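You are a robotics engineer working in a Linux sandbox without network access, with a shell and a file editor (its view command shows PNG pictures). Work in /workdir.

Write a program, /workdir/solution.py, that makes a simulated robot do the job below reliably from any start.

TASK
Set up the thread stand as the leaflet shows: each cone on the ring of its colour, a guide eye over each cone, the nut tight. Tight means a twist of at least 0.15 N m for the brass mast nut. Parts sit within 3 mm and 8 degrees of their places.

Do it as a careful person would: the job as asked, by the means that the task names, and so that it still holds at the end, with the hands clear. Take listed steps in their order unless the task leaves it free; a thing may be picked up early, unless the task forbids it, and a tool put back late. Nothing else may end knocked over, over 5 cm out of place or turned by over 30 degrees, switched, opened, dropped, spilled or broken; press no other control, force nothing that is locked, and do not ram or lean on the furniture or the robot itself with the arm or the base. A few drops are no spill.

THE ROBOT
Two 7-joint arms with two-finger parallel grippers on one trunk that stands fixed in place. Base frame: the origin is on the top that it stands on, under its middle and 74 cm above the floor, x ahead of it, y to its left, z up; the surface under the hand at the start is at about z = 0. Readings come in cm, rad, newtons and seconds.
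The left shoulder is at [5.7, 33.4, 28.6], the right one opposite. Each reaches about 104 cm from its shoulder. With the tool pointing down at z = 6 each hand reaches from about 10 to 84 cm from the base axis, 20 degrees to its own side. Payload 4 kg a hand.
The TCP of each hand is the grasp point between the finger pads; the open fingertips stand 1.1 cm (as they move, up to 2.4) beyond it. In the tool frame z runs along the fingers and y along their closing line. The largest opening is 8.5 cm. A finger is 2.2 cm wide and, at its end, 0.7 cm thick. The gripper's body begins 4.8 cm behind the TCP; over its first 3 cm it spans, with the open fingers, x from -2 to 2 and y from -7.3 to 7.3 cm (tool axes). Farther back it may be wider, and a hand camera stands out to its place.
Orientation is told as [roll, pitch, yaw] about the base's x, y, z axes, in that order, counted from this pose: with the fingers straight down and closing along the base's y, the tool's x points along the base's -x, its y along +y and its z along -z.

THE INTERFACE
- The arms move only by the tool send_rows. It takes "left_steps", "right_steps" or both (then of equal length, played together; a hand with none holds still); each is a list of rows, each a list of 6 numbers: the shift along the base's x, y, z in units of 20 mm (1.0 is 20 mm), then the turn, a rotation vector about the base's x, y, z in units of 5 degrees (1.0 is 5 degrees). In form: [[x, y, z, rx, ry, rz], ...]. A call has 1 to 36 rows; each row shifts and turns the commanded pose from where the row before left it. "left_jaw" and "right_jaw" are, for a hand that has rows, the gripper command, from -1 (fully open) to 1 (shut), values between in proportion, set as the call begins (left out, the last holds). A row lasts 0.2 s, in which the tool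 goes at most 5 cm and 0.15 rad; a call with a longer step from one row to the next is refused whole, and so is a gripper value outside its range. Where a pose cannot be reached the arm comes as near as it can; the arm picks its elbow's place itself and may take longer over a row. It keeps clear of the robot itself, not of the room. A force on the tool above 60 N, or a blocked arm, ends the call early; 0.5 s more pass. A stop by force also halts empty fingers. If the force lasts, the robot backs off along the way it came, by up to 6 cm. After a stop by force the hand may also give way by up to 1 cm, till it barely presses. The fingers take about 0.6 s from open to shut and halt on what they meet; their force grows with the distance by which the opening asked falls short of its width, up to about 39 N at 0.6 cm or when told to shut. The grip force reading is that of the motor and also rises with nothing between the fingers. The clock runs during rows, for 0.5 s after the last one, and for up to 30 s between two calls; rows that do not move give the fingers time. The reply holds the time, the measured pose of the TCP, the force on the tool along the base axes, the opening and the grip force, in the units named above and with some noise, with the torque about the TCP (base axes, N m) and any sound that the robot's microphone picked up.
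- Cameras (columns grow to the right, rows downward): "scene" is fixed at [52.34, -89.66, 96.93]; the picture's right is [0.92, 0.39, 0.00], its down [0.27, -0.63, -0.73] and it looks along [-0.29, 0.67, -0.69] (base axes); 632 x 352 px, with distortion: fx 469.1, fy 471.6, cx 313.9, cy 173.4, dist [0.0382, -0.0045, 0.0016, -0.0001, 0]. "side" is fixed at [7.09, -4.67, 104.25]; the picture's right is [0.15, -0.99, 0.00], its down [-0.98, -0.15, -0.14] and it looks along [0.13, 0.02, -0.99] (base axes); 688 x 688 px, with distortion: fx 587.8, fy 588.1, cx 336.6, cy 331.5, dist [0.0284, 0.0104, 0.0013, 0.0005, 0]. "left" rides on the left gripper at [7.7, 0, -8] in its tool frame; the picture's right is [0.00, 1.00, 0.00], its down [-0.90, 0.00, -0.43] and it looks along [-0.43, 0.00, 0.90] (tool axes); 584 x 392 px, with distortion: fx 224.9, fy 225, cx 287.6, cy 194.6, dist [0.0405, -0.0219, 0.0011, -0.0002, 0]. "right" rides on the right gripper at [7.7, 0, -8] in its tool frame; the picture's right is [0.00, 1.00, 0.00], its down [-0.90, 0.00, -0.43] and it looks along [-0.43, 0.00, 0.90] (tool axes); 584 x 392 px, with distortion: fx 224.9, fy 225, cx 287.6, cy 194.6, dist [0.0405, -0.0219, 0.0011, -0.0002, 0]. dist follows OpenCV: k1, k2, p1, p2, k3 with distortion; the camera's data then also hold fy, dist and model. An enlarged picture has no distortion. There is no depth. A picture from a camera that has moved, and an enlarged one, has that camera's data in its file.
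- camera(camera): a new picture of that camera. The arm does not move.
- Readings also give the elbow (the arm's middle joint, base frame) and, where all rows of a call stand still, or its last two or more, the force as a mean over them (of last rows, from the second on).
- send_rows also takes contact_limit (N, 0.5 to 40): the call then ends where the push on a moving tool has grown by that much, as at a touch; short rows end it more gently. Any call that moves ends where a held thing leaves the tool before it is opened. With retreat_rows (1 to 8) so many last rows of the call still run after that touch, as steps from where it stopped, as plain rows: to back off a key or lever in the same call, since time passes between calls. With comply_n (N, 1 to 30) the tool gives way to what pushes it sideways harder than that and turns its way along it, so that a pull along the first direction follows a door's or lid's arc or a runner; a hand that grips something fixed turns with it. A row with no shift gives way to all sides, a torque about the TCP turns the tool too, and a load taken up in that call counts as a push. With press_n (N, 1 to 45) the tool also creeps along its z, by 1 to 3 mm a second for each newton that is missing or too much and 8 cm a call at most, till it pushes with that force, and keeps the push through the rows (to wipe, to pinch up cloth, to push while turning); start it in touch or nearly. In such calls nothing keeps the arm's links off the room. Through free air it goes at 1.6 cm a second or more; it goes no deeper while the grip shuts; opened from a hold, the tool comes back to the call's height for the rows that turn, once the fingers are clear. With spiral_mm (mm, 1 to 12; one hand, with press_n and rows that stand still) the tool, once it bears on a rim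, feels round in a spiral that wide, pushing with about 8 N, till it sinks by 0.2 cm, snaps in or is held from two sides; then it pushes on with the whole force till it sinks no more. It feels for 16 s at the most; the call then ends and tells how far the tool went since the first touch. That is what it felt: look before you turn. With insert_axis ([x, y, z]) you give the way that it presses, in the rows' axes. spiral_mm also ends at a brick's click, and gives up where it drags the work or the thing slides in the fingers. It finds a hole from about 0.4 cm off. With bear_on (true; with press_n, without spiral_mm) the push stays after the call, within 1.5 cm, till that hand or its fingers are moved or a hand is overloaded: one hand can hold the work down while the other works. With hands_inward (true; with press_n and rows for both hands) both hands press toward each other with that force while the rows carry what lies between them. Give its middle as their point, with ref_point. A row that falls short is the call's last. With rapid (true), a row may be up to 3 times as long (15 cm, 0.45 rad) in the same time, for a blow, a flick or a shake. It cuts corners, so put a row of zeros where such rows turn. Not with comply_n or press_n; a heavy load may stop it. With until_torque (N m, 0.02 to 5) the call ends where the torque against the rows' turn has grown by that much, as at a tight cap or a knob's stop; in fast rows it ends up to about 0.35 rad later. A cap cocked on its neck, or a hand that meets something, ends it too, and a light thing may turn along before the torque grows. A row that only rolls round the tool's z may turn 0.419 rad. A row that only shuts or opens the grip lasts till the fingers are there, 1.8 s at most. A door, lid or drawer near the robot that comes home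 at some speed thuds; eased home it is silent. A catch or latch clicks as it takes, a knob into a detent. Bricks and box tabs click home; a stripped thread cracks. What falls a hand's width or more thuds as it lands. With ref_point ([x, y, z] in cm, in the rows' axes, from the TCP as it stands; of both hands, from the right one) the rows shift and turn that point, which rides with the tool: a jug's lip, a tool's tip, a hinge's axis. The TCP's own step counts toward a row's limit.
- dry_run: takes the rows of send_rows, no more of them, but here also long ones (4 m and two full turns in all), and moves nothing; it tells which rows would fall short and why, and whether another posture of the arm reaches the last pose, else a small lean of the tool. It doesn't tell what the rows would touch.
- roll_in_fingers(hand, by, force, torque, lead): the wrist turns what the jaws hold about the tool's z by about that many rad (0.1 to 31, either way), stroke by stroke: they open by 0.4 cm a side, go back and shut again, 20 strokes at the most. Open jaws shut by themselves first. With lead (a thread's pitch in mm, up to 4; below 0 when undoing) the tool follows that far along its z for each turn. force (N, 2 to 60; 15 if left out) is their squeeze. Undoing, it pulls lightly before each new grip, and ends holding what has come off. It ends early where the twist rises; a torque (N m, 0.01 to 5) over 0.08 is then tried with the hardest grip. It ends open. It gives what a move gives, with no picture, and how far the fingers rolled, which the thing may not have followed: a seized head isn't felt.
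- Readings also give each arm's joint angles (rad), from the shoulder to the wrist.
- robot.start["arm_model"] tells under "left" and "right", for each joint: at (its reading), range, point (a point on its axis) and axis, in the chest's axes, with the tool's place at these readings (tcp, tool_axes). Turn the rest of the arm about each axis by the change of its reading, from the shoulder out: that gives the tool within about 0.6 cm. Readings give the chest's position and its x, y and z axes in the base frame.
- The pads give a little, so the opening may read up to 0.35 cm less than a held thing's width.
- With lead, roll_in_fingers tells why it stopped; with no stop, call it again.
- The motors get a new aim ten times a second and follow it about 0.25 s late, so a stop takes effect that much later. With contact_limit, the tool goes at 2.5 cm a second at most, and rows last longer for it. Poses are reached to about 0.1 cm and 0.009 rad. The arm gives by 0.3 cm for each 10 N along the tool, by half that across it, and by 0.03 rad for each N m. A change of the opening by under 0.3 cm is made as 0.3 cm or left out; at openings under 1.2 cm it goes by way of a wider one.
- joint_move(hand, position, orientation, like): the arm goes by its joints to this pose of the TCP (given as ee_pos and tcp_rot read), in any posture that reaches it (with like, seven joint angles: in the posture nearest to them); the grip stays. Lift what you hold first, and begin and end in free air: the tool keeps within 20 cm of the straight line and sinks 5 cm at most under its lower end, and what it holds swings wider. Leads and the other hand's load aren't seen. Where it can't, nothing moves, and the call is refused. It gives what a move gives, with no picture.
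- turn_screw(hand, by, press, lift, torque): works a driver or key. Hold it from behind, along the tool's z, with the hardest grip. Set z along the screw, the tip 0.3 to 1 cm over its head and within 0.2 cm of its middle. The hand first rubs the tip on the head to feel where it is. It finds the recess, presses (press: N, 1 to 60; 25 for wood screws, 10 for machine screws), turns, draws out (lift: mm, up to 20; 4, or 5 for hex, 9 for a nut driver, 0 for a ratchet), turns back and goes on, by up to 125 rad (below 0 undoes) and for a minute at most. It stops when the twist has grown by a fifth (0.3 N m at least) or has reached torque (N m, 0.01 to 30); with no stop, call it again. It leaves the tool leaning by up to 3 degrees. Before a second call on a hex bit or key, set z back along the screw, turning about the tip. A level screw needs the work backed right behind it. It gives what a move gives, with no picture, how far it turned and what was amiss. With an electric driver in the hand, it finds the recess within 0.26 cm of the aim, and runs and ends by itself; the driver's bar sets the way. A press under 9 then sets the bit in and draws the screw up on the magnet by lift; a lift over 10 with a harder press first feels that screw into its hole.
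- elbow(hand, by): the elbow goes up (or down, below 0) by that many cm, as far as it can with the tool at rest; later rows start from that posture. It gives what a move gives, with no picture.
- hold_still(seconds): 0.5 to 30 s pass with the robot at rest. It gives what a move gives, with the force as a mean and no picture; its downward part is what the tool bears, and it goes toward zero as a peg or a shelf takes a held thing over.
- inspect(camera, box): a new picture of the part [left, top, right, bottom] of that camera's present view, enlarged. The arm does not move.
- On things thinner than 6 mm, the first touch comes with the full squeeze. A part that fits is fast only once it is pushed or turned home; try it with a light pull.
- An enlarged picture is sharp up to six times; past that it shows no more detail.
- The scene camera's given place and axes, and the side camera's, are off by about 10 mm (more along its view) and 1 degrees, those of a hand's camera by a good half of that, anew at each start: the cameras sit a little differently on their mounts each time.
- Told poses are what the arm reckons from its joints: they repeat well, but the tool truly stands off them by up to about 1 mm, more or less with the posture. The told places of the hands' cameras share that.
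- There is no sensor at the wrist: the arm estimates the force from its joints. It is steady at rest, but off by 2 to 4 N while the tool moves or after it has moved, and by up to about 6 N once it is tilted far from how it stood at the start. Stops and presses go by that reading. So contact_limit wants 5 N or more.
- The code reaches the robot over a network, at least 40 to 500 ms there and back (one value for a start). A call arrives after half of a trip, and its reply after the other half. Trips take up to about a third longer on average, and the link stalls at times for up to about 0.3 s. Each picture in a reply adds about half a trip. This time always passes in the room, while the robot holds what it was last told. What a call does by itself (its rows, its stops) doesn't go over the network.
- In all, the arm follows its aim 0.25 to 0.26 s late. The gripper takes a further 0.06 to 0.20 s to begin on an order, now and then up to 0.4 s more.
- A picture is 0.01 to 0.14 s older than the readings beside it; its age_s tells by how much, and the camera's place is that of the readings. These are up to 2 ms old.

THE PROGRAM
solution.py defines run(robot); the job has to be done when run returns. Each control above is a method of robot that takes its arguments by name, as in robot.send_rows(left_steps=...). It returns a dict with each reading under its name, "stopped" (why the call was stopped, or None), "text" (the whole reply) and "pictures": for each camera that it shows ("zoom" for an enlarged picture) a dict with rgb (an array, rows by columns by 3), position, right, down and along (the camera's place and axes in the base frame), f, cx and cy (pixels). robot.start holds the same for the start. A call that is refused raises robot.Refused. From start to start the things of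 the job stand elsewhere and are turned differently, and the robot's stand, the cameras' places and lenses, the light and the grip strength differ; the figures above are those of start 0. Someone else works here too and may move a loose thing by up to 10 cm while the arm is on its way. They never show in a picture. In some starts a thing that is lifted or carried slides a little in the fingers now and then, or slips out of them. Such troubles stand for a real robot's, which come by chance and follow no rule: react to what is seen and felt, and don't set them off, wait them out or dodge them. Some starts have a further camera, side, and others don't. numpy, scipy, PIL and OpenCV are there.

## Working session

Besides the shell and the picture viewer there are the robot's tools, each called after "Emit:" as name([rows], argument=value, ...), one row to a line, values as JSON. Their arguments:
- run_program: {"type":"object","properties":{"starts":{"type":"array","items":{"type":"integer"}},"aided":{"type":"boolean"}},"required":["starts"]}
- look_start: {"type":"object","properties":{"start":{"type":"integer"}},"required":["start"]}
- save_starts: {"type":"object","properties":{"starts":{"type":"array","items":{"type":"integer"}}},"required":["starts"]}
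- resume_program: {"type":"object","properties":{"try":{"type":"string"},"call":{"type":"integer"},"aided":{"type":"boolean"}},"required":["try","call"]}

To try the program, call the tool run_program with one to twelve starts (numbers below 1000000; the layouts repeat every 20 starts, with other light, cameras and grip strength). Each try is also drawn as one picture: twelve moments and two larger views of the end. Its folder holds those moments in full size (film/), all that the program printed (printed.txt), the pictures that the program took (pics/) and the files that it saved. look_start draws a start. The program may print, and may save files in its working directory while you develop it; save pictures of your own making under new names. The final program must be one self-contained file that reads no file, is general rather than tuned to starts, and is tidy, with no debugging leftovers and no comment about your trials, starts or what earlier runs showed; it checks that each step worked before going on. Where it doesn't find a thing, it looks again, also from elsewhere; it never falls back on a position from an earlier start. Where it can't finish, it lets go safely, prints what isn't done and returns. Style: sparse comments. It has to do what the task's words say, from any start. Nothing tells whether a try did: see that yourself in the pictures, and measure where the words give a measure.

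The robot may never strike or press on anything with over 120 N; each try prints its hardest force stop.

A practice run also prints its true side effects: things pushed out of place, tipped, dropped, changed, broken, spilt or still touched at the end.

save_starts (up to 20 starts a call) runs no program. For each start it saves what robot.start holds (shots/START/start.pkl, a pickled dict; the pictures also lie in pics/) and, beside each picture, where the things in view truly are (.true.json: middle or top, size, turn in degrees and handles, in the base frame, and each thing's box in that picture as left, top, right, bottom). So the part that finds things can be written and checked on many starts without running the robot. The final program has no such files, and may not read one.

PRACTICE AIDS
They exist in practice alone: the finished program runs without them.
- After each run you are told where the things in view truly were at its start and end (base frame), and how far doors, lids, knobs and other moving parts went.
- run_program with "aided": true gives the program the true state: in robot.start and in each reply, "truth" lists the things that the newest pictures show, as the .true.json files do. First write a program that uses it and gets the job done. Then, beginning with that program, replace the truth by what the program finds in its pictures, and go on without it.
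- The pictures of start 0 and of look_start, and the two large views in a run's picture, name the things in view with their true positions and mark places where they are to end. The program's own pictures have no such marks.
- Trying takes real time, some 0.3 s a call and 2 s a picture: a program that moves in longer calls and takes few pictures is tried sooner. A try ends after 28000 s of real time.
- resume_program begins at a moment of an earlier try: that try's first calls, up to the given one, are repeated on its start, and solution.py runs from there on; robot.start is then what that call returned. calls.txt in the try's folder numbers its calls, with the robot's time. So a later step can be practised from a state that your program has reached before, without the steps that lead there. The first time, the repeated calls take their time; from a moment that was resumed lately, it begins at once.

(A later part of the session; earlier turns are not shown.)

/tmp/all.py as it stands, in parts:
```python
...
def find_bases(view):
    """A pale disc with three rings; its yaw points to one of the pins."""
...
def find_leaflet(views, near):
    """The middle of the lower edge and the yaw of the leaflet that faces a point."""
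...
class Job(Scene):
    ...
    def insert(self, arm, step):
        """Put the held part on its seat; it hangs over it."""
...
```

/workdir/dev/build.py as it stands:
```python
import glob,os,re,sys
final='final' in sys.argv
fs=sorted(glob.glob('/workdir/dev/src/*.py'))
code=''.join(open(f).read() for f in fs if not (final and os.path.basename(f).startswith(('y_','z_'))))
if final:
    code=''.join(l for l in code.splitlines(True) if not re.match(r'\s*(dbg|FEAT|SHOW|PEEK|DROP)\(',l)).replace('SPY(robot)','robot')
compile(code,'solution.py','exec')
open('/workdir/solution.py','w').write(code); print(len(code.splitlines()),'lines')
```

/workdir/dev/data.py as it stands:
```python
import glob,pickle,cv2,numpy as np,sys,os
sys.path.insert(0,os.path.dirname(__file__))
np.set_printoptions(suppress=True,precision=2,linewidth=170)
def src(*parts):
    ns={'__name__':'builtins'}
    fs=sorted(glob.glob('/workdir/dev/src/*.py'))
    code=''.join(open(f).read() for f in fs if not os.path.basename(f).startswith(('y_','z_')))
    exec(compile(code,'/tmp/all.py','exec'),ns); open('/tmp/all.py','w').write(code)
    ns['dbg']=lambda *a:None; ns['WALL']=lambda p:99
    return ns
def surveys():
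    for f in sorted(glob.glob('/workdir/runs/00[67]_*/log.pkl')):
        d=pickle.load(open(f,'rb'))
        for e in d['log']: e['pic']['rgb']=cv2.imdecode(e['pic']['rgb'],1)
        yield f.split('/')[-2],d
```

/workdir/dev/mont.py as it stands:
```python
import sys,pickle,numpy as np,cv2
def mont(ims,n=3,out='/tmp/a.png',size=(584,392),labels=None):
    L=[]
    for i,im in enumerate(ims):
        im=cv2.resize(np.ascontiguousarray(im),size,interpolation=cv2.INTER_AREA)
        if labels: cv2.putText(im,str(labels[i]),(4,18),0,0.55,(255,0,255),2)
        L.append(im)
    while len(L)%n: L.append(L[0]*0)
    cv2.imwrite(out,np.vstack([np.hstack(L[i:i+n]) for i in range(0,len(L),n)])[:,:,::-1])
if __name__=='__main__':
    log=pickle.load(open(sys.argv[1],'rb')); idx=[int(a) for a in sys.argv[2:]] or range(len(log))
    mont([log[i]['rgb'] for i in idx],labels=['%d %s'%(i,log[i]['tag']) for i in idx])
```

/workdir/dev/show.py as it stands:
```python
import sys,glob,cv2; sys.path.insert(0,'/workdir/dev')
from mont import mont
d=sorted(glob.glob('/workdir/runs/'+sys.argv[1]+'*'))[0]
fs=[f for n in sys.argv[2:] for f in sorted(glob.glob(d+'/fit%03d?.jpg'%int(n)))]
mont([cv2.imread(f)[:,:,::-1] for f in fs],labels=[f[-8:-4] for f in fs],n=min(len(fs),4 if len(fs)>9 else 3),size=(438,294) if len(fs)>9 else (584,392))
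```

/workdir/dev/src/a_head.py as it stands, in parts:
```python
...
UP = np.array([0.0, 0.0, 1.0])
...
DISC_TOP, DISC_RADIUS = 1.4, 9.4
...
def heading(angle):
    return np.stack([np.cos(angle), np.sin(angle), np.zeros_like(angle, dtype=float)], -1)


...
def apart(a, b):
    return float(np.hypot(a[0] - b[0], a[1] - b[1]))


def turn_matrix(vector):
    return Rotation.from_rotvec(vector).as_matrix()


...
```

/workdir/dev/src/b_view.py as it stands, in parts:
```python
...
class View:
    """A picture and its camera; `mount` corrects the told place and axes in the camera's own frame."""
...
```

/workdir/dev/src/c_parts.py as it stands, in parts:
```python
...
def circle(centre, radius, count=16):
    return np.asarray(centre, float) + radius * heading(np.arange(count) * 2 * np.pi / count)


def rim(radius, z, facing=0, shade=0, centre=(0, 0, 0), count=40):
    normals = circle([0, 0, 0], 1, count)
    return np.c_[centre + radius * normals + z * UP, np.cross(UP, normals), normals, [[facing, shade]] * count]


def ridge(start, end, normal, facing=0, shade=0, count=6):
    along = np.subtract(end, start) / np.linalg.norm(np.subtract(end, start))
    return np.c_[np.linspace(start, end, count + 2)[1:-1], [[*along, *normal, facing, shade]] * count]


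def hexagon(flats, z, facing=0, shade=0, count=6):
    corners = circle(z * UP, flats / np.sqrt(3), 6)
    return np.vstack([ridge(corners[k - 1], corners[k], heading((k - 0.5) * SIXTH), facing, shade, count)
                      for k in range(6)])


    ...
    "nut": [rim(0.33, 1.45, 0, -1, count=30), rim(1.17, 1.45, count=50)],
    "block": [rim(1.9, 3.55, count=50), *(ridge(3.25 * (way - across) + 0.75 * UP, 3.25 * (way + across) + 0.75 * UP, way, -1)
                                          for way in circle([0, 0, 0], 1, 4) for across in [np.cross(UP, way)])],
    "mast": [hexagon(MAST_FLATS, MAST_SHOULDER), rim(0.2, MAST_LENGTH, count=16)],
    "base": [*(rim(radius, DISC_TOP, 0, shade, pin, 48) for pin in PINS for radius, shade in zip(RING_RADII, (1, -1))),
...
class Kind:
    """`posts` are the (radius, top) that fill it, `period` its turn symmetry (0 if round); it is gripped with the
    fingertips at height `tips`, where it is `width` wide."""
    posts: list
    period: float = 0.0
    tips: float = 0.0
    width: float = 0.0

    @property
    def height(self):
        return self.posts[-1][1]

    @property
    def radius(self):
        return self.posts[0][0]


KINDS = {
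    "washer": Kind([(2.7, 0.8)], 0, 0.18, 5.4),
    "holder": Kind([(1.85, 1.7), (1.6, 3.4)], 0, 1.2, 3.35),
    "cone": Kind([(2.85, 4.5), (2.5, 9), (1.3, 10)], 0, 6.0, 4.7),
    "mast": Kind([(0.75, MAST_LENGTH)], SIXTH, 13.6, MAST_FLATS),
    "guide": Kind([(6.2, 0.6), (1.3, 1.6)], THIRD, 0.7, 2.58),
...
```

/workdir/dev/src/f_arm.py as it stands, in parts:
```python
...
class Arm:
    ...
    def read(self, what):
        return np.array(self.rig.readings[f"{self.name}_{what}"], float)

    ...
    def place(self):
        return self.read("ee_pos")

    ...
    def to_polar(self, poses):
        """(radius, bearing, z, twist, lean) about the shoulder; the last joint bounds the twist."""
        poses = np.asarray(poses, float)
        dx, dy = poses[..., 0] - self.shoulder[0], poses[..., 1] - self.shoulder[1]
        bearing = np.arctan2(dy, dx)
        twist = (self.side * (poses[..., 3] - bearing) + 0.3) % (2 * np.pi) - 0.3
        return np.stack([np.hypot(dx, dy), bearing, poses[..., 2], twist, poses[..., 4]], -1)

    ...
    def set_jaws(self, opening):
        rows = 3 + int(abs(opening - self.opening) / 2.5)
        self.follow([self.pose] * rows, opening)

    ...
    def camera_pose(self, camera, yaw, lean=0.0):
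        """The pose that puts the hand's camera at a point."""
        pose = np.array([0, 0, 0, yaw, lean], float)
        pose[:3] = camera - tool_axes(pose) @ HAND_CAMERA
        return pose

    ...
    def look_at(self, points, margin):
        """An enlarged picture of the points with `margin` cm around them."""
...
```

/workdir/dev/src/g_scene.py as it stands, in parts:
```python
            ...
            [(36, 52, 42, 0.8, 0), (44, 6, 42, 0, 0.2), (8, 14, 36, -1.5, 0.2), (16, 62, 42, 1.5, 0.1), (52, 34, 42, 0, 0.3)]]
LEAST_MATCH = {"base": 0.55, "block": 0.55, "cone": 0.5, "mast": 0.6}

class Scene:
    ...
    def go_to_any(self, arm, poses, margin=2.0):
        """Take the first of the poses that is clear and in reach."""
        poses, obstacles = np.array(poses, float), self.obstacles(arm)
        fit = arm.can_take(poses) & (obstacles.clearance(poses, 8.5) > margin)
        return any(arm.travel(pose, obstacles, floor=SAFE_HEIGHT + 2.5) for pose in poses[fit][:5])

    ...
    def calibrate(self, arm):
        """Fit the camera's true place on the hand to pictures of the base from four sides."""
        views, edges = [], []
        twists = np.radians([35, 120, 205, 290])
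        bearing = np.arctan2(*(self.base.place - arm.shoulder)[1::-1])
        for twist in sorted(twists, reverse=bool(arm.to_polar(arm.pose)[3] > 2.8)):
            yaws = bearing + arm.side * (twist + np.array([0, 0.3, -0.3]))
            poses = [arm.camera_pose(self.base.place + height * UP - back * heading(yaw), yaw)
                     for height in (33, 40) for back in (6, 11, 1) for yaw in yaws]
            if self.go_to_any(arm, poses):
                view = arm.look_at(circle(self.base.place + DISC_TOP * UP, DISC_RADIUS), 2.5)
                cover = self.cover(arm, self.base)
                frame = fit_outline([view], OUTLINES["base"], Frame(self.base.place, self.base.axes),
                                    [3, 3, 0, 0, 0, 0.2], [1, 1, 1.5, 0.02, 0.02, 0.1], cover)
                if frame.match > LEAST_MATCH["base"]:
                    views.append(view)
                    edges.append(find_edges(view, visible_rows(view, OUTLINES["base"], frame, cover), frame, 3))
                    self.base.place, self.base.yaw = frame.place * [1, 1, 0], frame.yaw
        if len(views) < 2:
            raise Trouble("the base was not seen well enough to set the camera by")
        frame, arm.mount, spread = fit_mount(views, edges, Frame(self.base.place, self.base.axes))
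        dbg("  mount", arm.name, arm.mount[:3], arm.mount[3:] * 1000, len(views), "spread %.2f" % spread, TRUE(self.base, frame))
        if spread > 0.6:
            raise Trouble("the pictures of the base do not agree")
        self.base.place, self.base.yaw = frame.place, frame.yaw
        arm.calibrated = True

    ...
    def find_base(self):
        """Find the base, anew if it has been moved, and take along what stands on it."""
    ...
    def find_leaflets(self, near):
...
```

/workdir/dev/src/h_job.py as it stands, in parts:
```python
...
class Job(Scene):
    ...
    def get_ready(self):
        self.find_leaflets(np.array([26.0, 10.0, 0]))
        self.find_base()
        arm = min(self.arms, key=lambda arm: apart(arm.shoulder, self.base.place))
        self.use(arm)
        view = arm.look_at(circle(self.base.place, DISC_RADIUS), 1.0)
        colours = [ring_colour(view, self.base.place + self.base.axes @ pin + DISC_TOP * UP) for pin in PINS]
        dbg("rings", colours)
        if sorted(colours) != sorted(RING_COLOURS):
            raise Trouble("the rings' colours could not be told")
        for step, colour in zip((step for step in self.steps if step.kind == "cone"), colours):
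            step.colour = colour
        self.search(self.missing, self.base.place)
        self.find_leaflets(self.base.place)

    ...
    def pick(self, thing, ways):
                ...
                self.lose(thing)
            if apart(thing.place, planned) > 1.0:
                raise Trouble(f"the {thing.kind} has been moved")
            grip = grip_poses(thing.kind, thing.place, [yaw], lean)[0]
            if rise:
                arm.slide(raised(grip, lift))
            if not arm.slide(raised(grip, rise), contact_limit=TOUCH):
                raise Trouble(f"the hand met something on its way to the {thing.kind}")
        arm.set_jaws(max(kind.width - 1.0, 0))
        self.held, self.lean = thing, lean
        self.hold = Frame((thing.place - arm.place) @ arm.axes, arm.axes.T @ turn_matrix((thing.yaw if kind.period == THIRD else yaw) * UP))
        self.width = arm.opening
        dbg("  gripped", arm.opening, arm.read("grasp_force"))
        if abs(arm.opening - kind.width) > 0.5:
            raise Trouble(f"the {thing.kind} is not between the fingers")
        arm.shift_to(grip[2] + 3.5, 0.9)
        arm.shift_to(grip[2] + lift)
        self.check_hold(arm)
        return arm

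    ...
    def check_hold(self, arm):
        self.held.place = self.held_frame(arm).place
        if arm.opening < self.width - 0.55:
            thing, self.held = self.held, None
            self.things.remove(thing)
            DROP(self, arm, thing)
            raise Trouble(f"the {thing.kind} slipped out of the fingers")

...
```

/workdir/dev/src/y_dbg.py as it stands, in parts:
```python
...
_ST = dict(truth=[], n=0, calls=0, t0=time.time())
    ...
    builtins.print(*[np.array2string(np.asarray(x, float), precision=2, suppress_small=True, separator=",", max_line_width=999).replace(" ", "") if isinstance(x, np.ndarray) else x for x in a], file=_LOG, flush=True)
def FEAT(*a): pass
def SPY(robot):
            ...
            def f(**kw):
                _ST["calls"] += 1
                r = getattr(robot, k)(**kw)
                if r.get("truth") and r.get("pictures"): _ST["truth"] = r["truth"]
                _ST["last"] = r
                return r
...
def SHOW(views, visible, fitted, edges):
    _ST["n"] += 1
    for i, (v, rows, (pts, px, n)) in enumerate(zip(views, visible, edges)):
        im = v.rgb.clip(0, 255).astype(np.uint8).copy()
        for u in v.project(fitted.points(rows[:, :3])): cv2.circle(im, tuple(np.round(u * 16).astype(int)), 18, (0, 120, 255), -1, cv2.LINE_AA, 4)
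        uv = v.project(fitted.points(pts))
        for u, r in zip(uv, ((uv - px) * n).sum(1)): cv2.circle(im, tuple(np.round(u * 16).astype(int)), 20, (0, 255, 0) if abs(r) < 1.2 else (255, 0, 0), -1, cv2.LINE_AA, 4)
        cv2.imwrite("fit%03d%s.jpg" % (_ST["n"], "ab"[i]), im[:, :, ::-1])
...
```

```bash
cd /workdir; wc -l dev/src/*; python3 - <<'E'
import sys,time; sys.path.insert(0,'dev')
from data import *
S=src(); globals().update({k:v for k,v in S.items() if not k.startswith('__')})
S['FEAT']=lambda *a:None
import json
for k in range(6,20):
    st=pickle.load(open('shots/%d/start.pkl'%k,'rb'))
    T=[t for f in glob.glob('shots/%d/pics/*.true.json'%k) for t in (lambda j:j if isinstance(j,list) else j.get('things',j))(json.load(open(f)))]
    views=[View(p) for p in st['pictures'].values()]
    l,s=find_leaflet(views,np.array([26.,10,0]))
    ts=[t for t in T if t['name']=='leaflet'] or [dict(centre=[63.5,44,0],yaw=-90)]
    t=min(ts,key=lambda t:apart(t['centre'],l)); yaw=np.radians(t['yaw']+90); c=np.array(t['centre'])-9.65*heading(yaw)
    b=[t for t in T if 'stand base' in t['name']]
    print(k,len(views),np.array(l),'err',np.array(l)-[c[0],c[1],yaw],round(s,2),b[0]['centre'] if b else None,[[(f.place[:2].round().tolist(),round(float(f.score),2)) for f in find_bases(v)] for v in views])
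E
```

```text
   62 dev/src/a_head.py
   54 dev/src/b_view.py
   97 dev/src/c_parts.py
  229 dev/src/d_find.py
  126 dev/src/d_fit.py
   60 dev/src/e_room.py
  223 dev/src/f_arm.py
  155 dev/src/g_scene.py
  367 dev/src/h_job.py
   50 dev/src/y_dbg.py
 1423 total
6 4 [54.83 42.62  0.03] err [ 0.98 -1.38  0.03] 1.6 [26.3, 42.7, 2.7] [[([29.0, 43.0], 0.34)], [], [([26.0, 42.0], 0.37)], [([25.0, 41.0], 0.39)]]
7 4 [ 54.03 -11.29   0.  ] err [ 0.38 -0.46  0.02] 1.82 [27.4, -10.3, 2.7] [[([26.0, -13.0], 0.4)], [([27.0, -10.0], 0.38)], [], [([28.0, -10.0], 0.4)]]
8 4 [52.81 -8.2  -0.03] err [-0.64  0.36  0.01] 1.51 [31.2, -7.1, 2.7] [[([35.0, -6.0], 0.38)], [], [], [([30.0, -7.0], 0.4)]]
9 4 [53.34 -2.96  0.  ] err [-0.11  1.31 -0.02] 1.81 [31.6, -5.9, 2.7] [[([32.0, -5.0], 0.38)], [([31.0, -6.0], 0.27)], [], [([33.0, -6.0], 0.4)]]
10 4 [53.24 -3.11  0.  ] err [-0.31  0.39  0.  ] 1.96 [20.2, -6.0, 2.7] [[([20.0, -3.0], 0.28)], [], [], [([20.0, -6.0], 0.4)]]
11 4 [53.76  1.28 -0.03] err [ 0.91 -0.49 -0.01] 2.17 [31.2, 6.0, 2.7] [[([32.0, 6.0], 0.26)], [([31.0, 5.0], 0.4)], [], [([30.0, 6.0], 0.4)]]
12 4 [53.72 -9.42 -0.  ] err [-0.63 -0.05 -0.02] 2.02 [30.5, -5.0, 2.7] [[([32.0, -6.0], 0.4)], [], [([31.0, -4.0], 0.26)], [([30.0, -5.0], 0.4)]]
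13 4 [43.5   5.   -0.01] err [-0.55 -1.27  0.01] 2.37 [17.8, 8.8, 2.7] [[([17.0, 8.0], 0.4)], [], [], [([17.0, 10.0], 0.4)]]
14 4 [48.68 -8.73  0.  ] err [0.63 0.97 0.  ] 1.82 [26.6, -11.3, 2.7] [[([25.0, -11.0], 0.37)], [], [], [([28.0, -11.0], 0.4)]]
15 4 [53.02 -0.44  0.06] err [-0.34 -0.84  0.01] 2.34 [32.2, -2.6, 2.7] [[], [([32.0, -3.0], 0.34)], [], [([32.0, -3.0], 0.4)]]
16 4 [48.83 10.68 -0.07] err [ 0.08  0.68 -0.07] 1.75 [26.2, 10.1, 2.7] [[([29.0, 10.0], 0.34)], [], [], [([25.0, 11.0], 0.4)]]
17 4 [54.25  1.25  0.03] err [ 0.59 -0.49  0.06] 1.41 [31.3, 9.7, 2.7] [[([32.0, 8.0], 0.37)], [([31.0, 10.0], 0.39)], [], [([30.0, 10.0], 0.4)]]
18 4 [53.79  4.77 -0.05] err [-0.06  0.3  -0.03] 2.31 [30.5, 5.0, 2.7] [[([31.0, 5.0], 0.36)], [], [], [([29.0, 6.0], 0.4)]]
19 4 [44.54 -9.25 -0.12] err [-5.66 -6.21 -0.92] 1.38 [33.3, -17.6, 2.7] [[([32.0, -19.0], 0.4)], [], [([33.0, -18.0], 0.39)], [([32.0, -17.0], 0.39)]]
```

Emit:
run_program(starts=[0], aided=true)

```text
start 0: the program ran to its end; ended at 240 s after 193 calls; force stops 0; side effects: stand pad0 is still touched; picture: runs/008_start0/film.png
truly, at the start (base frame, cm): thread stand base middle [26.5, 0.2, 2.7], turned -90.0 degrees; felt washer middle [10.2, 9.8, 0.4], turned 77.0 degrees; cone holder middle [23.0, -13.9, 1.7], turned 24.0 degrees; felt washer middle [24.8, 34.6, 0.4], turned 28.0 degrees; cone holder middle [11.6, -7.1, 1.7], turned -178.0 degrees; felt washer middle [0.6, 21.9, 0.4], turned 103.0 degrees; cone holder middle [22.3, -36.5, 1.7], turned 140.0 degrees; blue thread cone middle [38.4, 25.8, 5.0], turned -104.0 degrees; red thread cone middle [41.5, -12.5, 5.0], turned 90.0 degrees; yellow thread cone middle [38.8, 17.2, 5.0], turned 83.0 degrees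; stand mast middle [41.3, -3.5, 10.1], turned -91.0 degrees; thread guide middle [33.5, -22.5, 0.8], turned -91.0 degrees; brass mast nut middle [26.9, 15.7, 0.7], turned 12.0 degrees; leaflet middle [58.3, -11.4, 13.3], turned -91.0 degrees; green thread cone middle [43.0, -22.0, 5.0], turned 90.0 degrees; mast block middle [41.3, -3.5, 1.8], turned -91.0 degrees
truly, at the end (base frame, cm): thread stand base middle [26.5, 0.2, 2.7], turned -90.0 degrees; felt washer middle [10.1, 9.9, 0.4], turned 75.0 degrees; cone holder middle [23.0, -13.9, 1.7], turned 24.0 degrees; felt washer middle [24.8, 34.6, 0.4], turned 28.0 degrees; cone holder middle [11.6, -7.1, 1.7], turned -178.0 degrees; felt washer middle [0.6, 21.9, 0.4], turned 103.0 degrees; cone holder middle [22.3, -36.5, 1.7], turned 140.0 degrees; blue thread cone middle [38.4, 25.8, 5.0], turned -104.0 degrees; red thread cone middle [41.5, -12.5, 5.0], turned 90.0 degrees; yellow thread cone middle [38.8, 17.2, 5.0], turned 83.0 degrees; stand mast middle [41.3, -3.5, 10.1], turned -91.0 degrees; thread guide middle [33.5, -22.5, 0.8], turned -91.0 degrees; brass mast nut middle [26.9, 15.7, 0.7], turned 12.0 degrees; mast block middle [41.3, -3.5, 1.8], turned -91.0 degrees
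truly, parts that move: light switch rocker turns from -7 (shut) to 7 (open) degrees: 7 at the start, 7 to 7 on the way, 7 at the end
Not done: the washer is not between the fingers
```

```bash
cd /workdir; cat runs/008_start0/dbg.txt | cut -c1-220
```

```text
leaflet [49.44,-10.38,-0.08] 1.74 true-err [0.78, 0.85, -0.06]
    move left [22.87,57.99,42.,1.96,0.] miss [-0.07,-0.,0.] [-2.77,-1.15,5.07] F [0.3,-0.9,0.] o 8.51  
lookout right 31 18 ['base']
    move right [31.,-18.,42.,0.,0.] miss [-0.01,-0.05,0.] [-0.,2.,2.] F [1.4,-0.4,-1.4] o 8.51  
  fit base  [26.55,0.57,-0.96] yaw 0.002 match 0.83 #1 c10 true-err [0.05, 0.37, -0.96] 0.1
    move right [23.29,-58.09,42.,-1.96,0.] miss [-0.08,-0.04,-0.03] [-2.61,-1.09,-1.07] F [0.4,0.2,0.] o 8.51  
    move left [28.12,-0.08,25.,-0.39,0.] miss [-0.04,-0.02,-0.02] [3.69,-1.54,-2.55] F [-0.1,0.1,1.9] o 8.51  
    move left [27.69,1.29,25.,1.09,0.] miss [-0.04,0.01,-0.03] [1.74,-3.16,0.92] F [0.8,0.7,0.8] o 8.51  
    move left [25.5,1.63,25.,2.57,0.] miss [-0.05,-0.05,-0.02] [3.37,-2.15,2.39] F [0.,-0.6,0.6] o 8.51  
    move left [24.95,-0.57,25.,4.06,0.] miss [-0.,0.01,-0.01] [-2.38,1.83,1.05] F [0.1,-0.5,-0.1] o 8.51  
  mount left [-0.46,-0.55,-1.24] [-11.96,29.35,-35.79] 4 spread 0.17 #5 c24 true-err [-0.08, 0.03, 0.0] 2.7
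rings ['blue', 'red', 'yellow']
lookout left 31 18 ['block', 'cone', 'guide', 'holder', 'nut', 'washer']
    move left [31.,18.,42.,-0.,0.] miss [0.01,0.06,0.] [2.,-0.,-5.] F [1.2,-1.3,0.5] o 8.51  
  fit cone yellow [38.99,17.68,0.] yaw 0.000 match 0.61 #6 c34 true-err [0.19, 0.48, 0.0]
  fit cone red [42.91,-12.01,0.] yaw 0.000 match 0.61 #7 c35 true-err [1.41, 0.49, 0.0]
  fit cone blue [38.24,26.26,0.] yaw 0.000 match 0.60 #8 c36 true-err [-0.16, 0.46, 0.0]
  fit cone green [44.8,-21.48,0.] yaw 0.000 match 0.56 #9 c37 true-err [3.3, -8.98, 0.0]
  fit block  [42.32,-2.89,0.] yaw 0.008 match 0.39 #10 c38
  fit holder  [12.91,-7.57,0.] yaw 0.000 match 0.87 #11 c39 true-err [1.31, -0.47, 0.0]
  fit holder  [24.48,-14.01,0.] yaw 0.000 match 0.85 #12 c40 true-err [1.48, -0.11, 0.0]
  fit holder  [24.73,-36.54,0.] yaw 0.000 match 0.71 #13 c41 true-err [2.43, -0.04, 0.0]
  fit guide  [34.02,-22.24,0.] yaw 0.022 match 0.83 #14 c42 true-err [0.52, 0.26, 0.0] 2.3
  fit nut  [27.16,15.68,0.] yaw 0.000 match 0.85 #15 c43 true-err [0.26, -0.02, 0.03]
  fit washer  [24.32,34.42,0.] yaw 0.000 match 1.00 #16 c44 true-err [-0.48, -0.18, 0.0]
  fit washer  [38.58,76.42,0.] yaw 0.000 match 0.28 #17 c45 true-err [13.78, 41.82, 0.0]
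  fit washer  [47.32,-24.41,0.] yaw 0.000 match 0.00 #17 c46 true-err [37.12, -34.21, 0.0]
lookout left 25 19 ['block', 'washer']
    move left [25.,19.,36.,0.,0.28] miss [-0.04,0.02,-0.07] [-0.96,-1.,-2.72] F [0.4,-1.2,0.6] o 8.51  
  fit washer  [10.73,9.8,0.] yaw 0.000 match 0.91 #18 c55 true-err [0.53, -0.0, 0.0]
  fit washer  [0.75,21.47,0.] yaw 0.000 match 0.81 #19 c56 true-err [0.15, -0.43, 0.0]
    move left [22.87,57.99,42.,1.96,0.] miss [0.02,-0.07,-0.02] [-3.7,-1.51,-1.93] F [0.1,-1.,0.2] o 8.51  
    move right [27.98,0.92,25.,0.42,0.] miss [-0.04,-0.01,-0.1] [-4.76,3.36,-3.51] F [1.4,2.,0.6] o 8.51  
    move right [27.23,-0.84,25.,-1.07,0.] miss [-0.06,-0.01,0.05] [-2.4,4.38,-5.99] F [0.6,0.3,0.3] o 8.51  
    move right [25.46,-0.76,25.01,-2.55,0.] miss [0.04,0.02,0.03] [4.15,2.79,-0.46] F [0.2,-0.3,0.5] o 8.51  
    move right [25.38,1.02,25.02,-4.03,0.] miss [-0.01,-0.03,-0.05] [3.12,2.51,-4.11] F [-1.1,1.7,-0.1] o 8.51  
  mount right [-0.38,-0.54,-1.03] [-21.03,-6.8,21.08] 4 spread 0.18 #23 c70 true-err [-0.11, -0.03, 0.0] -1.1
lookout right 31 18 ['block']
    move right [31.,-18.,42.,0.,0.] miss [-0.05,-0.1,-0.04] [7.,0.01,2.] F [-0.1,2.3,0.7] o 8.51  
  fit block  [41.75,-3.81,0.] yaw -0.041 match 0.50 #24 c79 true-err [0.45, -0.31, -0.0] -1.3
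lookout right 25 19 ['block']
    move right [25.,-19.,36.,0.,0.28] miss [-0.03,-0.03,0.] [-1.92,1.,-1.45] F [-2.1,0.2,0.2] o 8.51  
    move right [23.29,-58.09,42.,-1.96,0.] miss [-0.04,0.01,0.] [1.09,-2.61,-0.07] F [1.6,2.2,1.3] o 8.51  
lookout left 36 52 ['block']
    move left [36.,52.,42.,0.8,0.] miss [0.02,-0.05,-0.03] [-1.39,-1.44,1.] F [1.,0.3,0.1] o 8.51  
lookout left 44 6 ['block']
    move left [44.,6.,42.,0.,0.2] miss [-0.02,0.12,0.03] [-1.96,-1.,0.4] F [0.5,-0.9,-0.2] o 8.51  
  fit cone blue [49.43,-0.16,0.] yaw 0.000 match 0.29 #25 c106 true-err [7.93, 12.34, 0.0]
  fit block  [41.95,-3.13,0.] yaw -0.005 match 0.50 #26 c107
lookout left 8 14 ['block']
    move left [8.,14.,36.,-0.9,0.2] miss [-0.04,0.,0.07] [-0.68,-5.56,4.21] F [0.7,-0.5,0.4] o 8.51  
  fit cone blue [22.56,17.03,0.] yaw 0.000 match 0.16 #27 c116 true-err [-16.24, -0.17, 0.0]
lookout left 16 62 ['block']
    move left [16.,62.,42.,1.5,0.1] miss [-0.01,-0.02,0.02] [1.64,-5.11,-2.51] F [0.9,-1.,1.7] o 8.51  
lookout left 52 34 ['block']
    dry left left hand would fall short: row 17 (row 17: joint 6 at its end (1 is at the shoulder); short by 2.7 cm and 0.052 rad; no clear posture reaches the last pose from here; it does with the tool turned by [-0.209
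    dry left left hand would fall short: row 19, 20 (row 19: joint 6 at its end (1 is at the shoulder); short by 0.5 cm and 0.017 rad; no clear posture reaches the last pose from here; it does with the tool turned by [-0
    move left [52.,34.,42.,0.6,0.3] miss [-0.05,0.04,0.17] [-9.77,-29.77,11.45] F [0.1,-0.8,-0.2] o 8.51  
  fit block  [42.75,-2.82,0.] yaw 0.025 match 0.48 #28 c135
    dry left left hand would fall short: row 1 (row 1: joint 6 at its end (1 is at the shoulder); short by 3.2 cm and 0.087 rad; another posture of the arm reaches the last pose)
    move left [22.87,57.99,42.,1.96,0.] miss [0.05,0.03,0.01] [-3.75,3.87,0.06] F [0.4,-1.,0.9] o 8.51  
lookout right 36 52 ['block']
    move right [36.,-52.,42.,-0.8,0.] miss [-0.03,0.12,0.01] [1.39,-1.43,-0.] F [-1.4,0.1,1.1] o 8.51  
lookout right 44 6 ['block']
    move right [44.,-6.,42.,0.,0.2] miss [-0.02,0.04,0.02] [-1.96,1.01,-8.6] F [-0.6,1.2,0.6] o 8.51  
  fit cone blue [48.96,-2.66,0.] yaw 0.000 match 0.23 #29 c155 true-err [7.46, 9.84, 0.0]
  fit block  [41.51,-3.67,0.] yaw -0.044 match 0.44 #30 c156 true-err [0.21, -0.17, -0.0] -1.5
lookout right 8 14 ['block']
    move right [8.,-14.,36.,0.9,0.2] miss [-0.03,-0.03,-0.03] [-3.13,2.48,1.] F [-0.4,-1.6,-0.7] o 8.51  
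lookout right 16 62 ['block']
    move right [16.,-62.,42.,-1.5,0.1] miss [0.07,0.01,-0.03] [2.79,3.18,-3.7] F [0.9,1.4,1.4] o 8.51  
lookout right 52 34 ['block']
    move right [46.,-34.,42.,-0.6,0.3] miss [-0.01,-0.11,0.] [-2.83,-4.12,-4.] F [0.2,0.5,-1.8] o 8.51  
  fit block  [42.02,-4.08,0.] yaw -0.031 match 0.48 #31 c181
leaflet [49.32,-10.36,-0.08] 1.94 true-err [0.66, 0.87, -0.06]
STEP washer 211.8
pick washer [10.73,9.8,0.] right [0.,270.] cost 1.3
    move right [10.73,9.8,15.72,-1.57,0.] miss [0.03,0.07,0.01] [0.,2.,-3.2] F [-0.9,-0.3,-1.] o 7.01  
  fit washer  [10.06,9.91,0.] yaw 0.000 match 0.95 #32 c188 true-err [-0.14, 0.11, 0.0]
    move right [10.06,9.91,15.72,-1.57,0.] miss [0.04,0.05,0.] [0.,2.,-3.2] F [-0.1,-1.,1.5] o 7.01  
    move right [10.06,9.91,4.34,-1.57,0.] miss [-0.01,0.03,-0.01] [0.,2.,-3.2] F [-0.6,-0.7,0.9] o 7.01  
  fit washer  [10.05,10.,0.] yaw 0.000 match 1.00 #33 c191 true-err [-0.15, 0.2, 0.0]
    move right [10.05,10.,2.22,-1.57,0.] miss [0.03,0.01,-0.02] [0.,2.,-3.2] F [-0.9,0.8,-1.4] o 7.01  
    move right [10.06,10.,2.21,-1.57,0.] miss [0.05,0.,0.03] [-7.,-1.99,-2.56] F [-0.6,0.7,-0.5] o 4.77  
  gripped 4.77 0.
```

```bash
cd /workdir; tail -3 runs/008_start0/dbg.txt; python3 dev/show.py 008 10 24 26 6 7 13 14 15 33
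```

```text
    move right [10.05,10.,2.22,-1.57,0.] miss [0.03,0.01,-0.02] [0.,2.,-3.2] F [-0.9,0.8,-1.4] o 7.01  
    move right [10.06,10.,2.21,-1.57,0.] miss [0.05,0.,0.03] [-7.,-1.99,-2.56] F [-0.6,0.7,-0.5] o 4.77  
  gripped 4.77 0.
```

View /tmp/a.png

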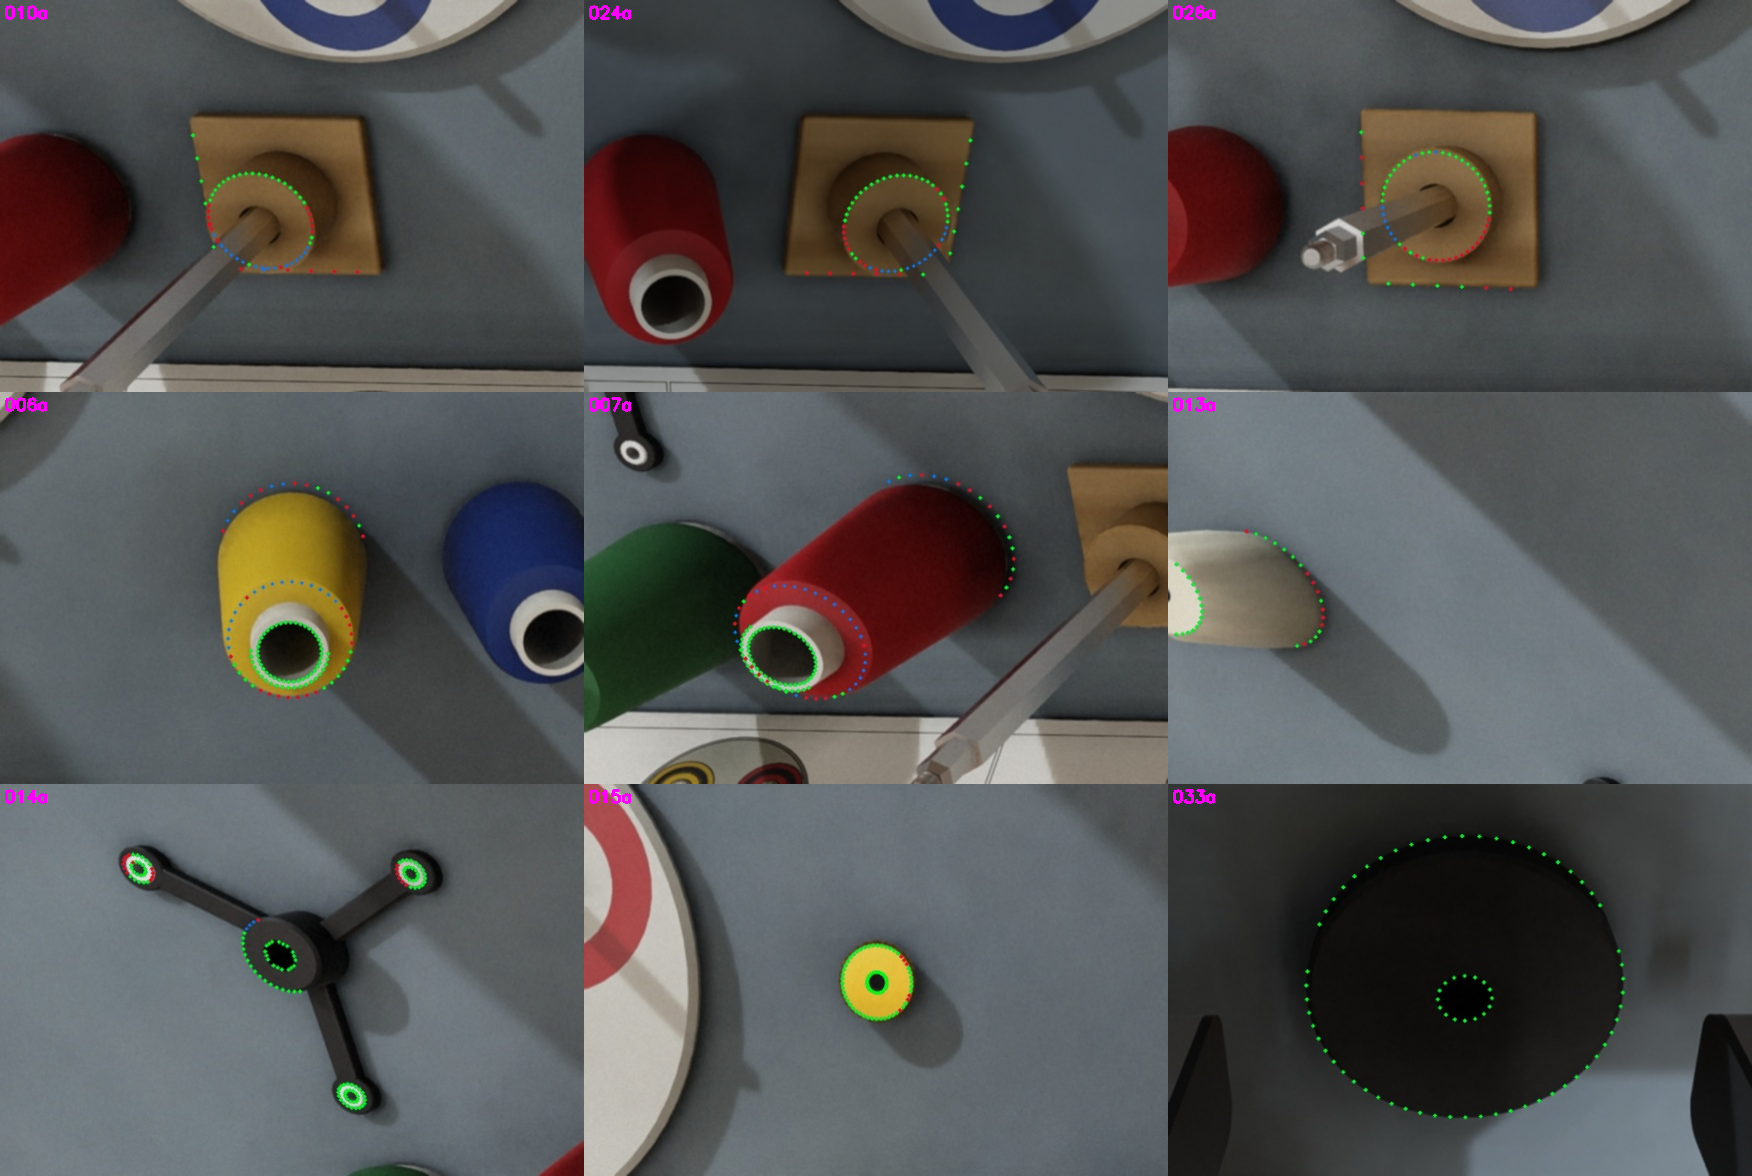

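```bash
cd /workdir/dev/src
python3 - <<'E'
s=open('g_scene.py').read()
a=s.index('        twists = np.radians([35, 120'); b=s.index('            if self.go_to_any(arm, poses):\n                view = arm.look_at(circle')
s=s[:a]+'''        bearing = np.arctan2(*(self.base.place - arm.shoulder)[1::-1])
        for twist, offset in sorted(CALIBRATION_VIEWS, reverse=bool(arm.to_polar(arm.pose)[3] > 2.8)):
            yaws = bearing + arm.side * (twist + np.array([0, 0.3, -0.3]))
            poses = [arm.camera_pose(self.base.place + turn_matrix(yaw * UP) @ (offset * np.array([1, mirror, 1])) + rise * UP, yaw)
                     for rise in (0, 7) for mirror in (1, -1) for yaw in yaws]
'''+s[b:]
s=s.replace('LEAST_MATCH =','CALIBRATION_VIEWS = [(0.7, (1, 9, 33)), (2.1, (-13, -9, 36)), (3.5, (-12, 9, 32)), (4.9, (1, -9, 34))]\nLEAST_MATCH =')
s=s.replace("view = arm.look_at(circle(self.base.place + DISC_TOP * UP, DISC_RADIUS), 2.5)","span = 2.0 if views else 5.0\n                view = arm.look_at(circle(self.base.place + DISC_TOP * UP, DISC_RADIUS), span)")
s=s.replace("[3, 3, 0, 0, 0, 0.2]","[span, span, 0, 0, 0, span / 20]")
open('g_scene.py','w').write(s)
s=open('c_parts.py').read()
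a=s.index('    "block": [rim(1.9'); b=s.index('    "mast": [hexagon')
s=s[:a]+'''    "block": [polygon(4, 6.45, 0.75, -1, count=12), polygon(4, 6.45, 0.05, 1, count=12), rim(1.9, 3.55, 1, count=30)],
'''+s[b:]
a=s.index('def hexagon'); b=s.index('PINS =')
s=s[:a]+'''def polygon(sides, flats, z, facing=0, shade=0, count=6):
    corners = circle(z * UP, flats / 2 / np.cos(np.pi / sides), sides)
    return np.vstack([ridge(corners[k - 1], corners[k], heading((2 * k - 1) * np.pi / sides), facing, shade, count)
                      for k in range(sides)])


'''+s[b:]
s=s.replace('hexagon(','polygon(6, ')
s=s.replace("""fingertips at height `tips`, where it is `width` wide.\"\"\"""","""fingertips at height `tips`, where it is `width` wide, by asking for an opening `squeeze` less than that.\"\"\"""")
s=s.replace("    width: float = 0.0\n","    width: float = 0.0\n    squeeze: float = 1.0\n").replace("0, 0.18, 5.4)","0, 0.18, 5.4, 0.6)")
open('c_parts.py','w').write(s)
s=open('h_job.py').read()
s=s.replace("arm.set_jaws(max(kind.width - 1.0, 0))","arm.set_jaws(kind.width - kind.squeeze)")
s=s.replace("if abs(arm.opening - kind.width) > 0.5:","if not kind.width - kind.squeeze + 0.08 < arm.opening < kind.width + 0.5:")
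s=s.replace("if arm.opening < self.width - 0.55:","if arm.opening < KINDS[self.held.kind].width - KINDS[self.held.kind].squeeze + 0.08:").replace("        self.width = arm.opening\n","")
s=s.replace('''        self.find_leaflets(np.array([26.0, 10.0, 0]))
        self.find_base()
''','''        bases = [base for picture in self.rig.robot.start["pictures"].values() for base in find_bases(View(picture))]
        self.things = sorted(bases, key=lambda base: -base.score)[:1]
        self.base = next(iter(self.things), None)
        self.find_leaflets(self.base.place if self.base else np.array([22.0, 0, 0]))
        if not self.base:
            self.find_base()
''')
open('h_job.py','w').write(s)
s=open('y_dbg.py').read()
s=s.replace('''    _ST["n"] += 1
    for i, (v, rows''','''    _ST["n"] += 1
    pickle.dump(dict(views=[dict({k: x for k, x in vars(v).items() if k != "rgb"}, png=cv2.imencode(".png", v.rgb.round().astype(np.uint8))[1]) for v in views], place=fitted.place, axes=fitted.axes, rows=visible, match=fitted.match), open("fit%03d.pkl" % _ST["n"], "wb")) if KEEP else None
    for i, (v, rows''').replace("def FEAT","KEEP = True\ndef FEAT")
open('y_dbg.py','w').write(s)
E
cd /workdir; python3 dev/build.py
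```

```text
1429 lines
```

Emit:
run_program(starts=[0], aided=true)

```text
start 0: the program ran to its end; ended at 104 s after 76 calls; force stops 0; side effects: stand pad0 is still touched; picture: runs/009_start0/film.png
truly, at the start (base frame, cm): thread stand base middle [26.5, 0.2, 2.7], turned -90.0 degrees; felt washer middle [10.2, 9.8, 0.4], turned 77.0 degrees; cone holder middle [23.0, -13.9, 1.7], turned 24.0 degrees; felt washer middle [24.8, 34.6, 0.4], turned 28.0 degrees; cone holder middle [11.6, -7.1, 1.7], turned -178.0 degrees; felt washer middle [0.6, 21.9, 0.4], turned 103.0 degrees; cone holder middle [22.3, -36.5, 1.7], turned 140.0 degrees; blue thread cone middle [38.4, 25.8, 5.0], turned -104.0 degrees; red thread cone middle [41.5, -12.5, 5.0], turned 90.0 degrees; yellow thread cone middle [38.8, 17.2, 5.0], turned 83.0 degrees; stand mast middle [41.3, -3.5, 10.1], turned -91.0 degrees; thread guide middle [33.5, -22.5, 0.8], turned -91.0 degrees; brass mast nut middle [26.9, 15.7, 0.7], turned 12.0 degrees; leaflet middle [58.3, -11.4, 13.3], turned -91.0 degrees; green thread cone middle [43.0, -22.0, 5.0], turned 90.0 degrees; mast block middle [41.3, -3.5, 1.8], turned -91.0 degrees
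truly, at the end (base frame, cm): thread stand base middle [26.5, 0.2, 2.7], turned -90.0 degrees; felt washer middle [10.2, 9.9, 0.4], turned 76.0 degrees; cone holder middle [23.0, -13.9, 1.7], turned 24.0 degrees; felt washer middle [24.8, 34.6, 0.4], turned 28.0 degrees; cone holder middle [11.6, -7.1, 1.7], turned -178.0 degrees; felt washer middle [0.6, 21.9, 0.4], turned 103.0 degrees; cone holder middle [22.3, -36.5, 1.7], turned 140.0 degrees; blue thread cone middle [38.4, 25.8, 5.0], turned -104.0 degrees; red thread cone middle [41.5, -12.5, 5.0], turned 90.0 degrees; yellow thread cone middle [38.8, 17.2, 5.0], turned 83.0 degrees; stand mast middle [41.3, -3.5, 10.1], turned -91.0 degrees; thread guide middle [33.5, -22.5, 0.8], turned -91.0 degrees; brass mast nut middle [26.9, 15.7, 0.7], turned 12.0 degrees; mast block middle [41.3, -3.5, 1.8], turned -91.0 degrees
truly, parts that move: light switch rocker turns from -7 (shut) to 7 (open) degrees: 7 at the start, 7 to 7 on the way, 7 at the end
Not done: the washer is not between the fingers
```

```bash
cd /workdir; cat runs/009_start0/dbg.txt | cut -c1-220; tail -5 runs/009_start0/calls.txt | cut -c1-600;  tail -3 runs/008_start0/calls.txt | cut -c1-600
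```

```text
leaflet [49.43,-10.38,-0.08] 1.74 true-err [0.78, 0.85, -0.06]
    move right [23.29,-58.09,42.,-1.96,0.] miss [-0.06,0.03,-0.01] [1.52,3.7,-2.07] F [0.2,0.4,-0.3] o 8.51  
    move left [35.73,5.68,25.,-0.36,0.] miss [-0.06,-0.07,0.01] [1.39,3.75,-0.61] F [0.3,-0.4,1.5] o 8.51  
    move left [32.05,-9.27,28.,1.04,0.] miss [-0.01,-0.,0.02] [1.5,2.6,2.39] F [0.6,-0.9,0.] o 8.51  
    move left [24.53,-8.96,24.,2.44,0.] miss [-0.02,-0.,-0.01] [2.82,0.25,2.38] F [0.8,-0.2,1.6] o 8.51  
    move left [13.62,2.03,26.,3.84,0.] miss [0.02,0.04,0.01] [-4.34,-1.06,0.58] F [-0.4,-1.1,0.] o 8.51  
  mount left [-0.15,-0.2,-1.2] [-0.9,10.53,0.38] 4 spread 0.25 #4 c18 true-err [-0.08, 0.04, 0.0] 0.4
rings ['blue', 'red', 'yellow']
lookout left 31 18 ['block', 'cone', 'guide', 'holder', 'nut', 'washer']
    move left [31.,18.,42.,-0.,0.] miss [-0.01,0.03,-0.04] [-3.99,2.01,-7.] F [0.4,-0.1,0.3] o 8.51  
  fit cone yellow [38.83,17.23,0.] yaw 0.000 match 0.62 #5 c28 true-err [0.03, 0.03, 0.0]
  fit cone red [41.52,-12.55,0.] yaw 0.000 match 0.64 #6 c29 true-err [0.02, -0.05, 0.0]
  fit cone green [43.03,-22.06,0.] yaw 0.000 match 0.55 #7 c30 true-err [1.53, -9.56, 0.0]
  fit cone blue [38.4,25.81,0.] yaw 0.000 match 0.63 #8 c31 true-err [0.0, 0.01, 0.0]
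  fit block  [41.36,-3.47,0.] yaw -0.805 match 0.65 #9 c32
  fit holder  [11.63,-7.08,0.] yaw 0.000 match 0.88 #10 c33 true-err [0.03, 0.02, 0.0]
  fit holder  [23.,-13.94,0.] yaw 0.000 match 0.86 #11 c34 true-err [-0.0, -0.04, 0.0]
  fit holder  [22.32,-36.57,0.] yaw 0.000 match 0.84 #12 c35 true-err [0.02, -0.07, 0.0]
  fit nut  [26.87,15.71,0.] yaw 0.000 match 0.74 #13 c36 true-err [-0.03, 0.01, 0.03]
  fit washer  [24.78,34.55,0.] yaw 0.000 match 1.00 #14 c37 true-err [-0.02, -0.05, 0.0]
  fit washer  [40.71,75.75,0.] yaw 0.000 match 0.30 #15 c38 true-err [15.91, 41.15, 0.0]
  fit washer  [45.45,-25.26,0.] yaw 0.000 match 0.00 #15 c39 true-err [35.25, -35.06, 0.0]
lookout left 25 19 ['guide', 'washer']
    move left [25.,19.,36.,0.,0.28] miss [-0.04,-0.03,-0.1] [0.01,-3.,4.] F [-0.1,-2.6,-0.1] o 8.51  
  fit guide  [32.18,-22.53,0.] yaw 2.079 match 0.89 #16 c48 true-err [-1.32, -0.03, 0.0] 0.1
  fit washer  [10.15,9.83,0.] yaw 0.000 match 0.97 #17 c49 true-err [-0.05, 0.03, 0.0]
  fit washer  [0.61,21.93,0.] yaw 0.000 match 1.00 #18 c50 true-err [0.01, 0.03, 0.0]
leaflet [49.41,-10.41,-0.08] 1.61 true-err [0.76, 0.82, -0.06]
STEP washer 50.0
    move left [22.87,57.99,42.,1.96,0.] miss [-0.08,0.05,-0.01] [-0.17,-2.23,-4.93] F [1.,-0.1,-0.1] o 8.51  
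    move right [31.75,11.56,25.,0.33,0.] miss [0.02,0.03,-0.02] [-2.24,3.46,-0.51] F [-0.2,0.2,0.8] o 8.51  
    move right [16.02,1.03,28.,-1.07,0.] miss [-0.04,0.02,0.01] [5.02,-2.96,-2.52] F [0.7,1.1,0.9] o 8.51  
    move right [35.83,-4.23,24.,-2.47,0.] miss [-0.01,-0.04,-0.04] [2.97,1.08,1.49] F [-0.6,0.7,2.] o 8.51  
    move right [26.,12.24,26.,-3.87,0.] miss [-0.05,0.01,0.08] [-2.67,-2.97,-4.69] F [-1.5,0.9,0.3] o 8.51  
  mount right [-0.52,-0.19,-0.98] [-10.07,3.34,-2.8] 4 spread 0.23 #22 c68 true-err [-0.1, -0.01, 0.0] 0.4
pick washer [10.15,9.83,0.] right [0.,270.] cost 2.9
    move right [10.15,9.83,15.72,-1.57,0.] miss [-0.,-0.07,-0.07] [0.01,-4.,3.8] F [-0.8,-0.5,-0.7] o 7.01  
  fit washer  [10.14,9.81,0.] yaw 0.000 match 1.00 #23 c71 true-err [-0.06, 0.01, 0.0]
    move right [10.14,9.81,15.72,-1.57,0.] miss [0.01,0.02,-0.03] [2.01,-4.,3.79] F [-0.3,-0.3,-1.2] o 7.01  
    move right [10.14,9.81,4.34,-1.57,0.] miss [-0.01,-0.08,-0.01] [0.01,-4.,3.8] F [-0.9,0.4,0.6] o 7.01  
  fit washer  [10.12,9.83,0.] yaw 0.000 match 1.00 #24 c74 true-err [-0.08, 0.03, 0.0]
    move right [10.12,9.83,2.22,-1.57,0.] miss [0.04,0.01,0.05] [-1.01,5.,3.79] F [-0.1,0.9,-0.1] o 7.01  
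    move right [10.13,9.83,2.23,-1.57,-0.] miss [0.03,0.01,0.08] [0.19,5.,3.04] F [0.1,0.9,1.] o 4.8  
  gripped 4.8 3.7
72 94.3 s send_rows
73 99.7 s send_rows
74 100.0 s inspect
75 102.0 s send_rows
76 103.5 s send_rows
191 235.3 s inspect
192 237.2 s send_rows
193 240.0 s send_rows
```

```bash
cd /workdir; cat > solution.py <<'E'
import numpy as np, cv2
def run(robot):
    print(list(robot.start))
    def pic(n):
        p=robot.inspect(camera='right',box=[190,170,400,311])['pictures']['zoom']; cv2.imwrite('fit%03da.jpg'%n,np.clip(p['rgb'][:,:,::-1]*2.2,0,255).astype(np.uint8))
    pic(0)
    for n,o in enumerate((5.6,5.2,4.8,4.4,4.0,3.5)):
        r=robot.send_rows(right_steps=[[0]*6]*4,right_jaw=1-o/4.25); a=(r['right_opening'],r['right_grasp_force'])
        r=robot.hold_still(seconds=1.5); print(o,a,r['right_opening'],r['right_grasp_force'],r['right_contact_force'])
        pic(n+1)
    r=robot.send_rows(right_steps=[[0,0,.5,0,0,0]]*4); print(r['text']); pic(7)
    r=robot.send_rows(right_steps=[[0,0,-.5,0,0,0]]*4); r=robot.send_rows(right_steps=[[0]*6]*4,right_jaw=-.6); pic(8)
    robot.send_rows(right_steps=[[0,0,1,0,0,0]]*4)
E
```

```text
(no output)
```

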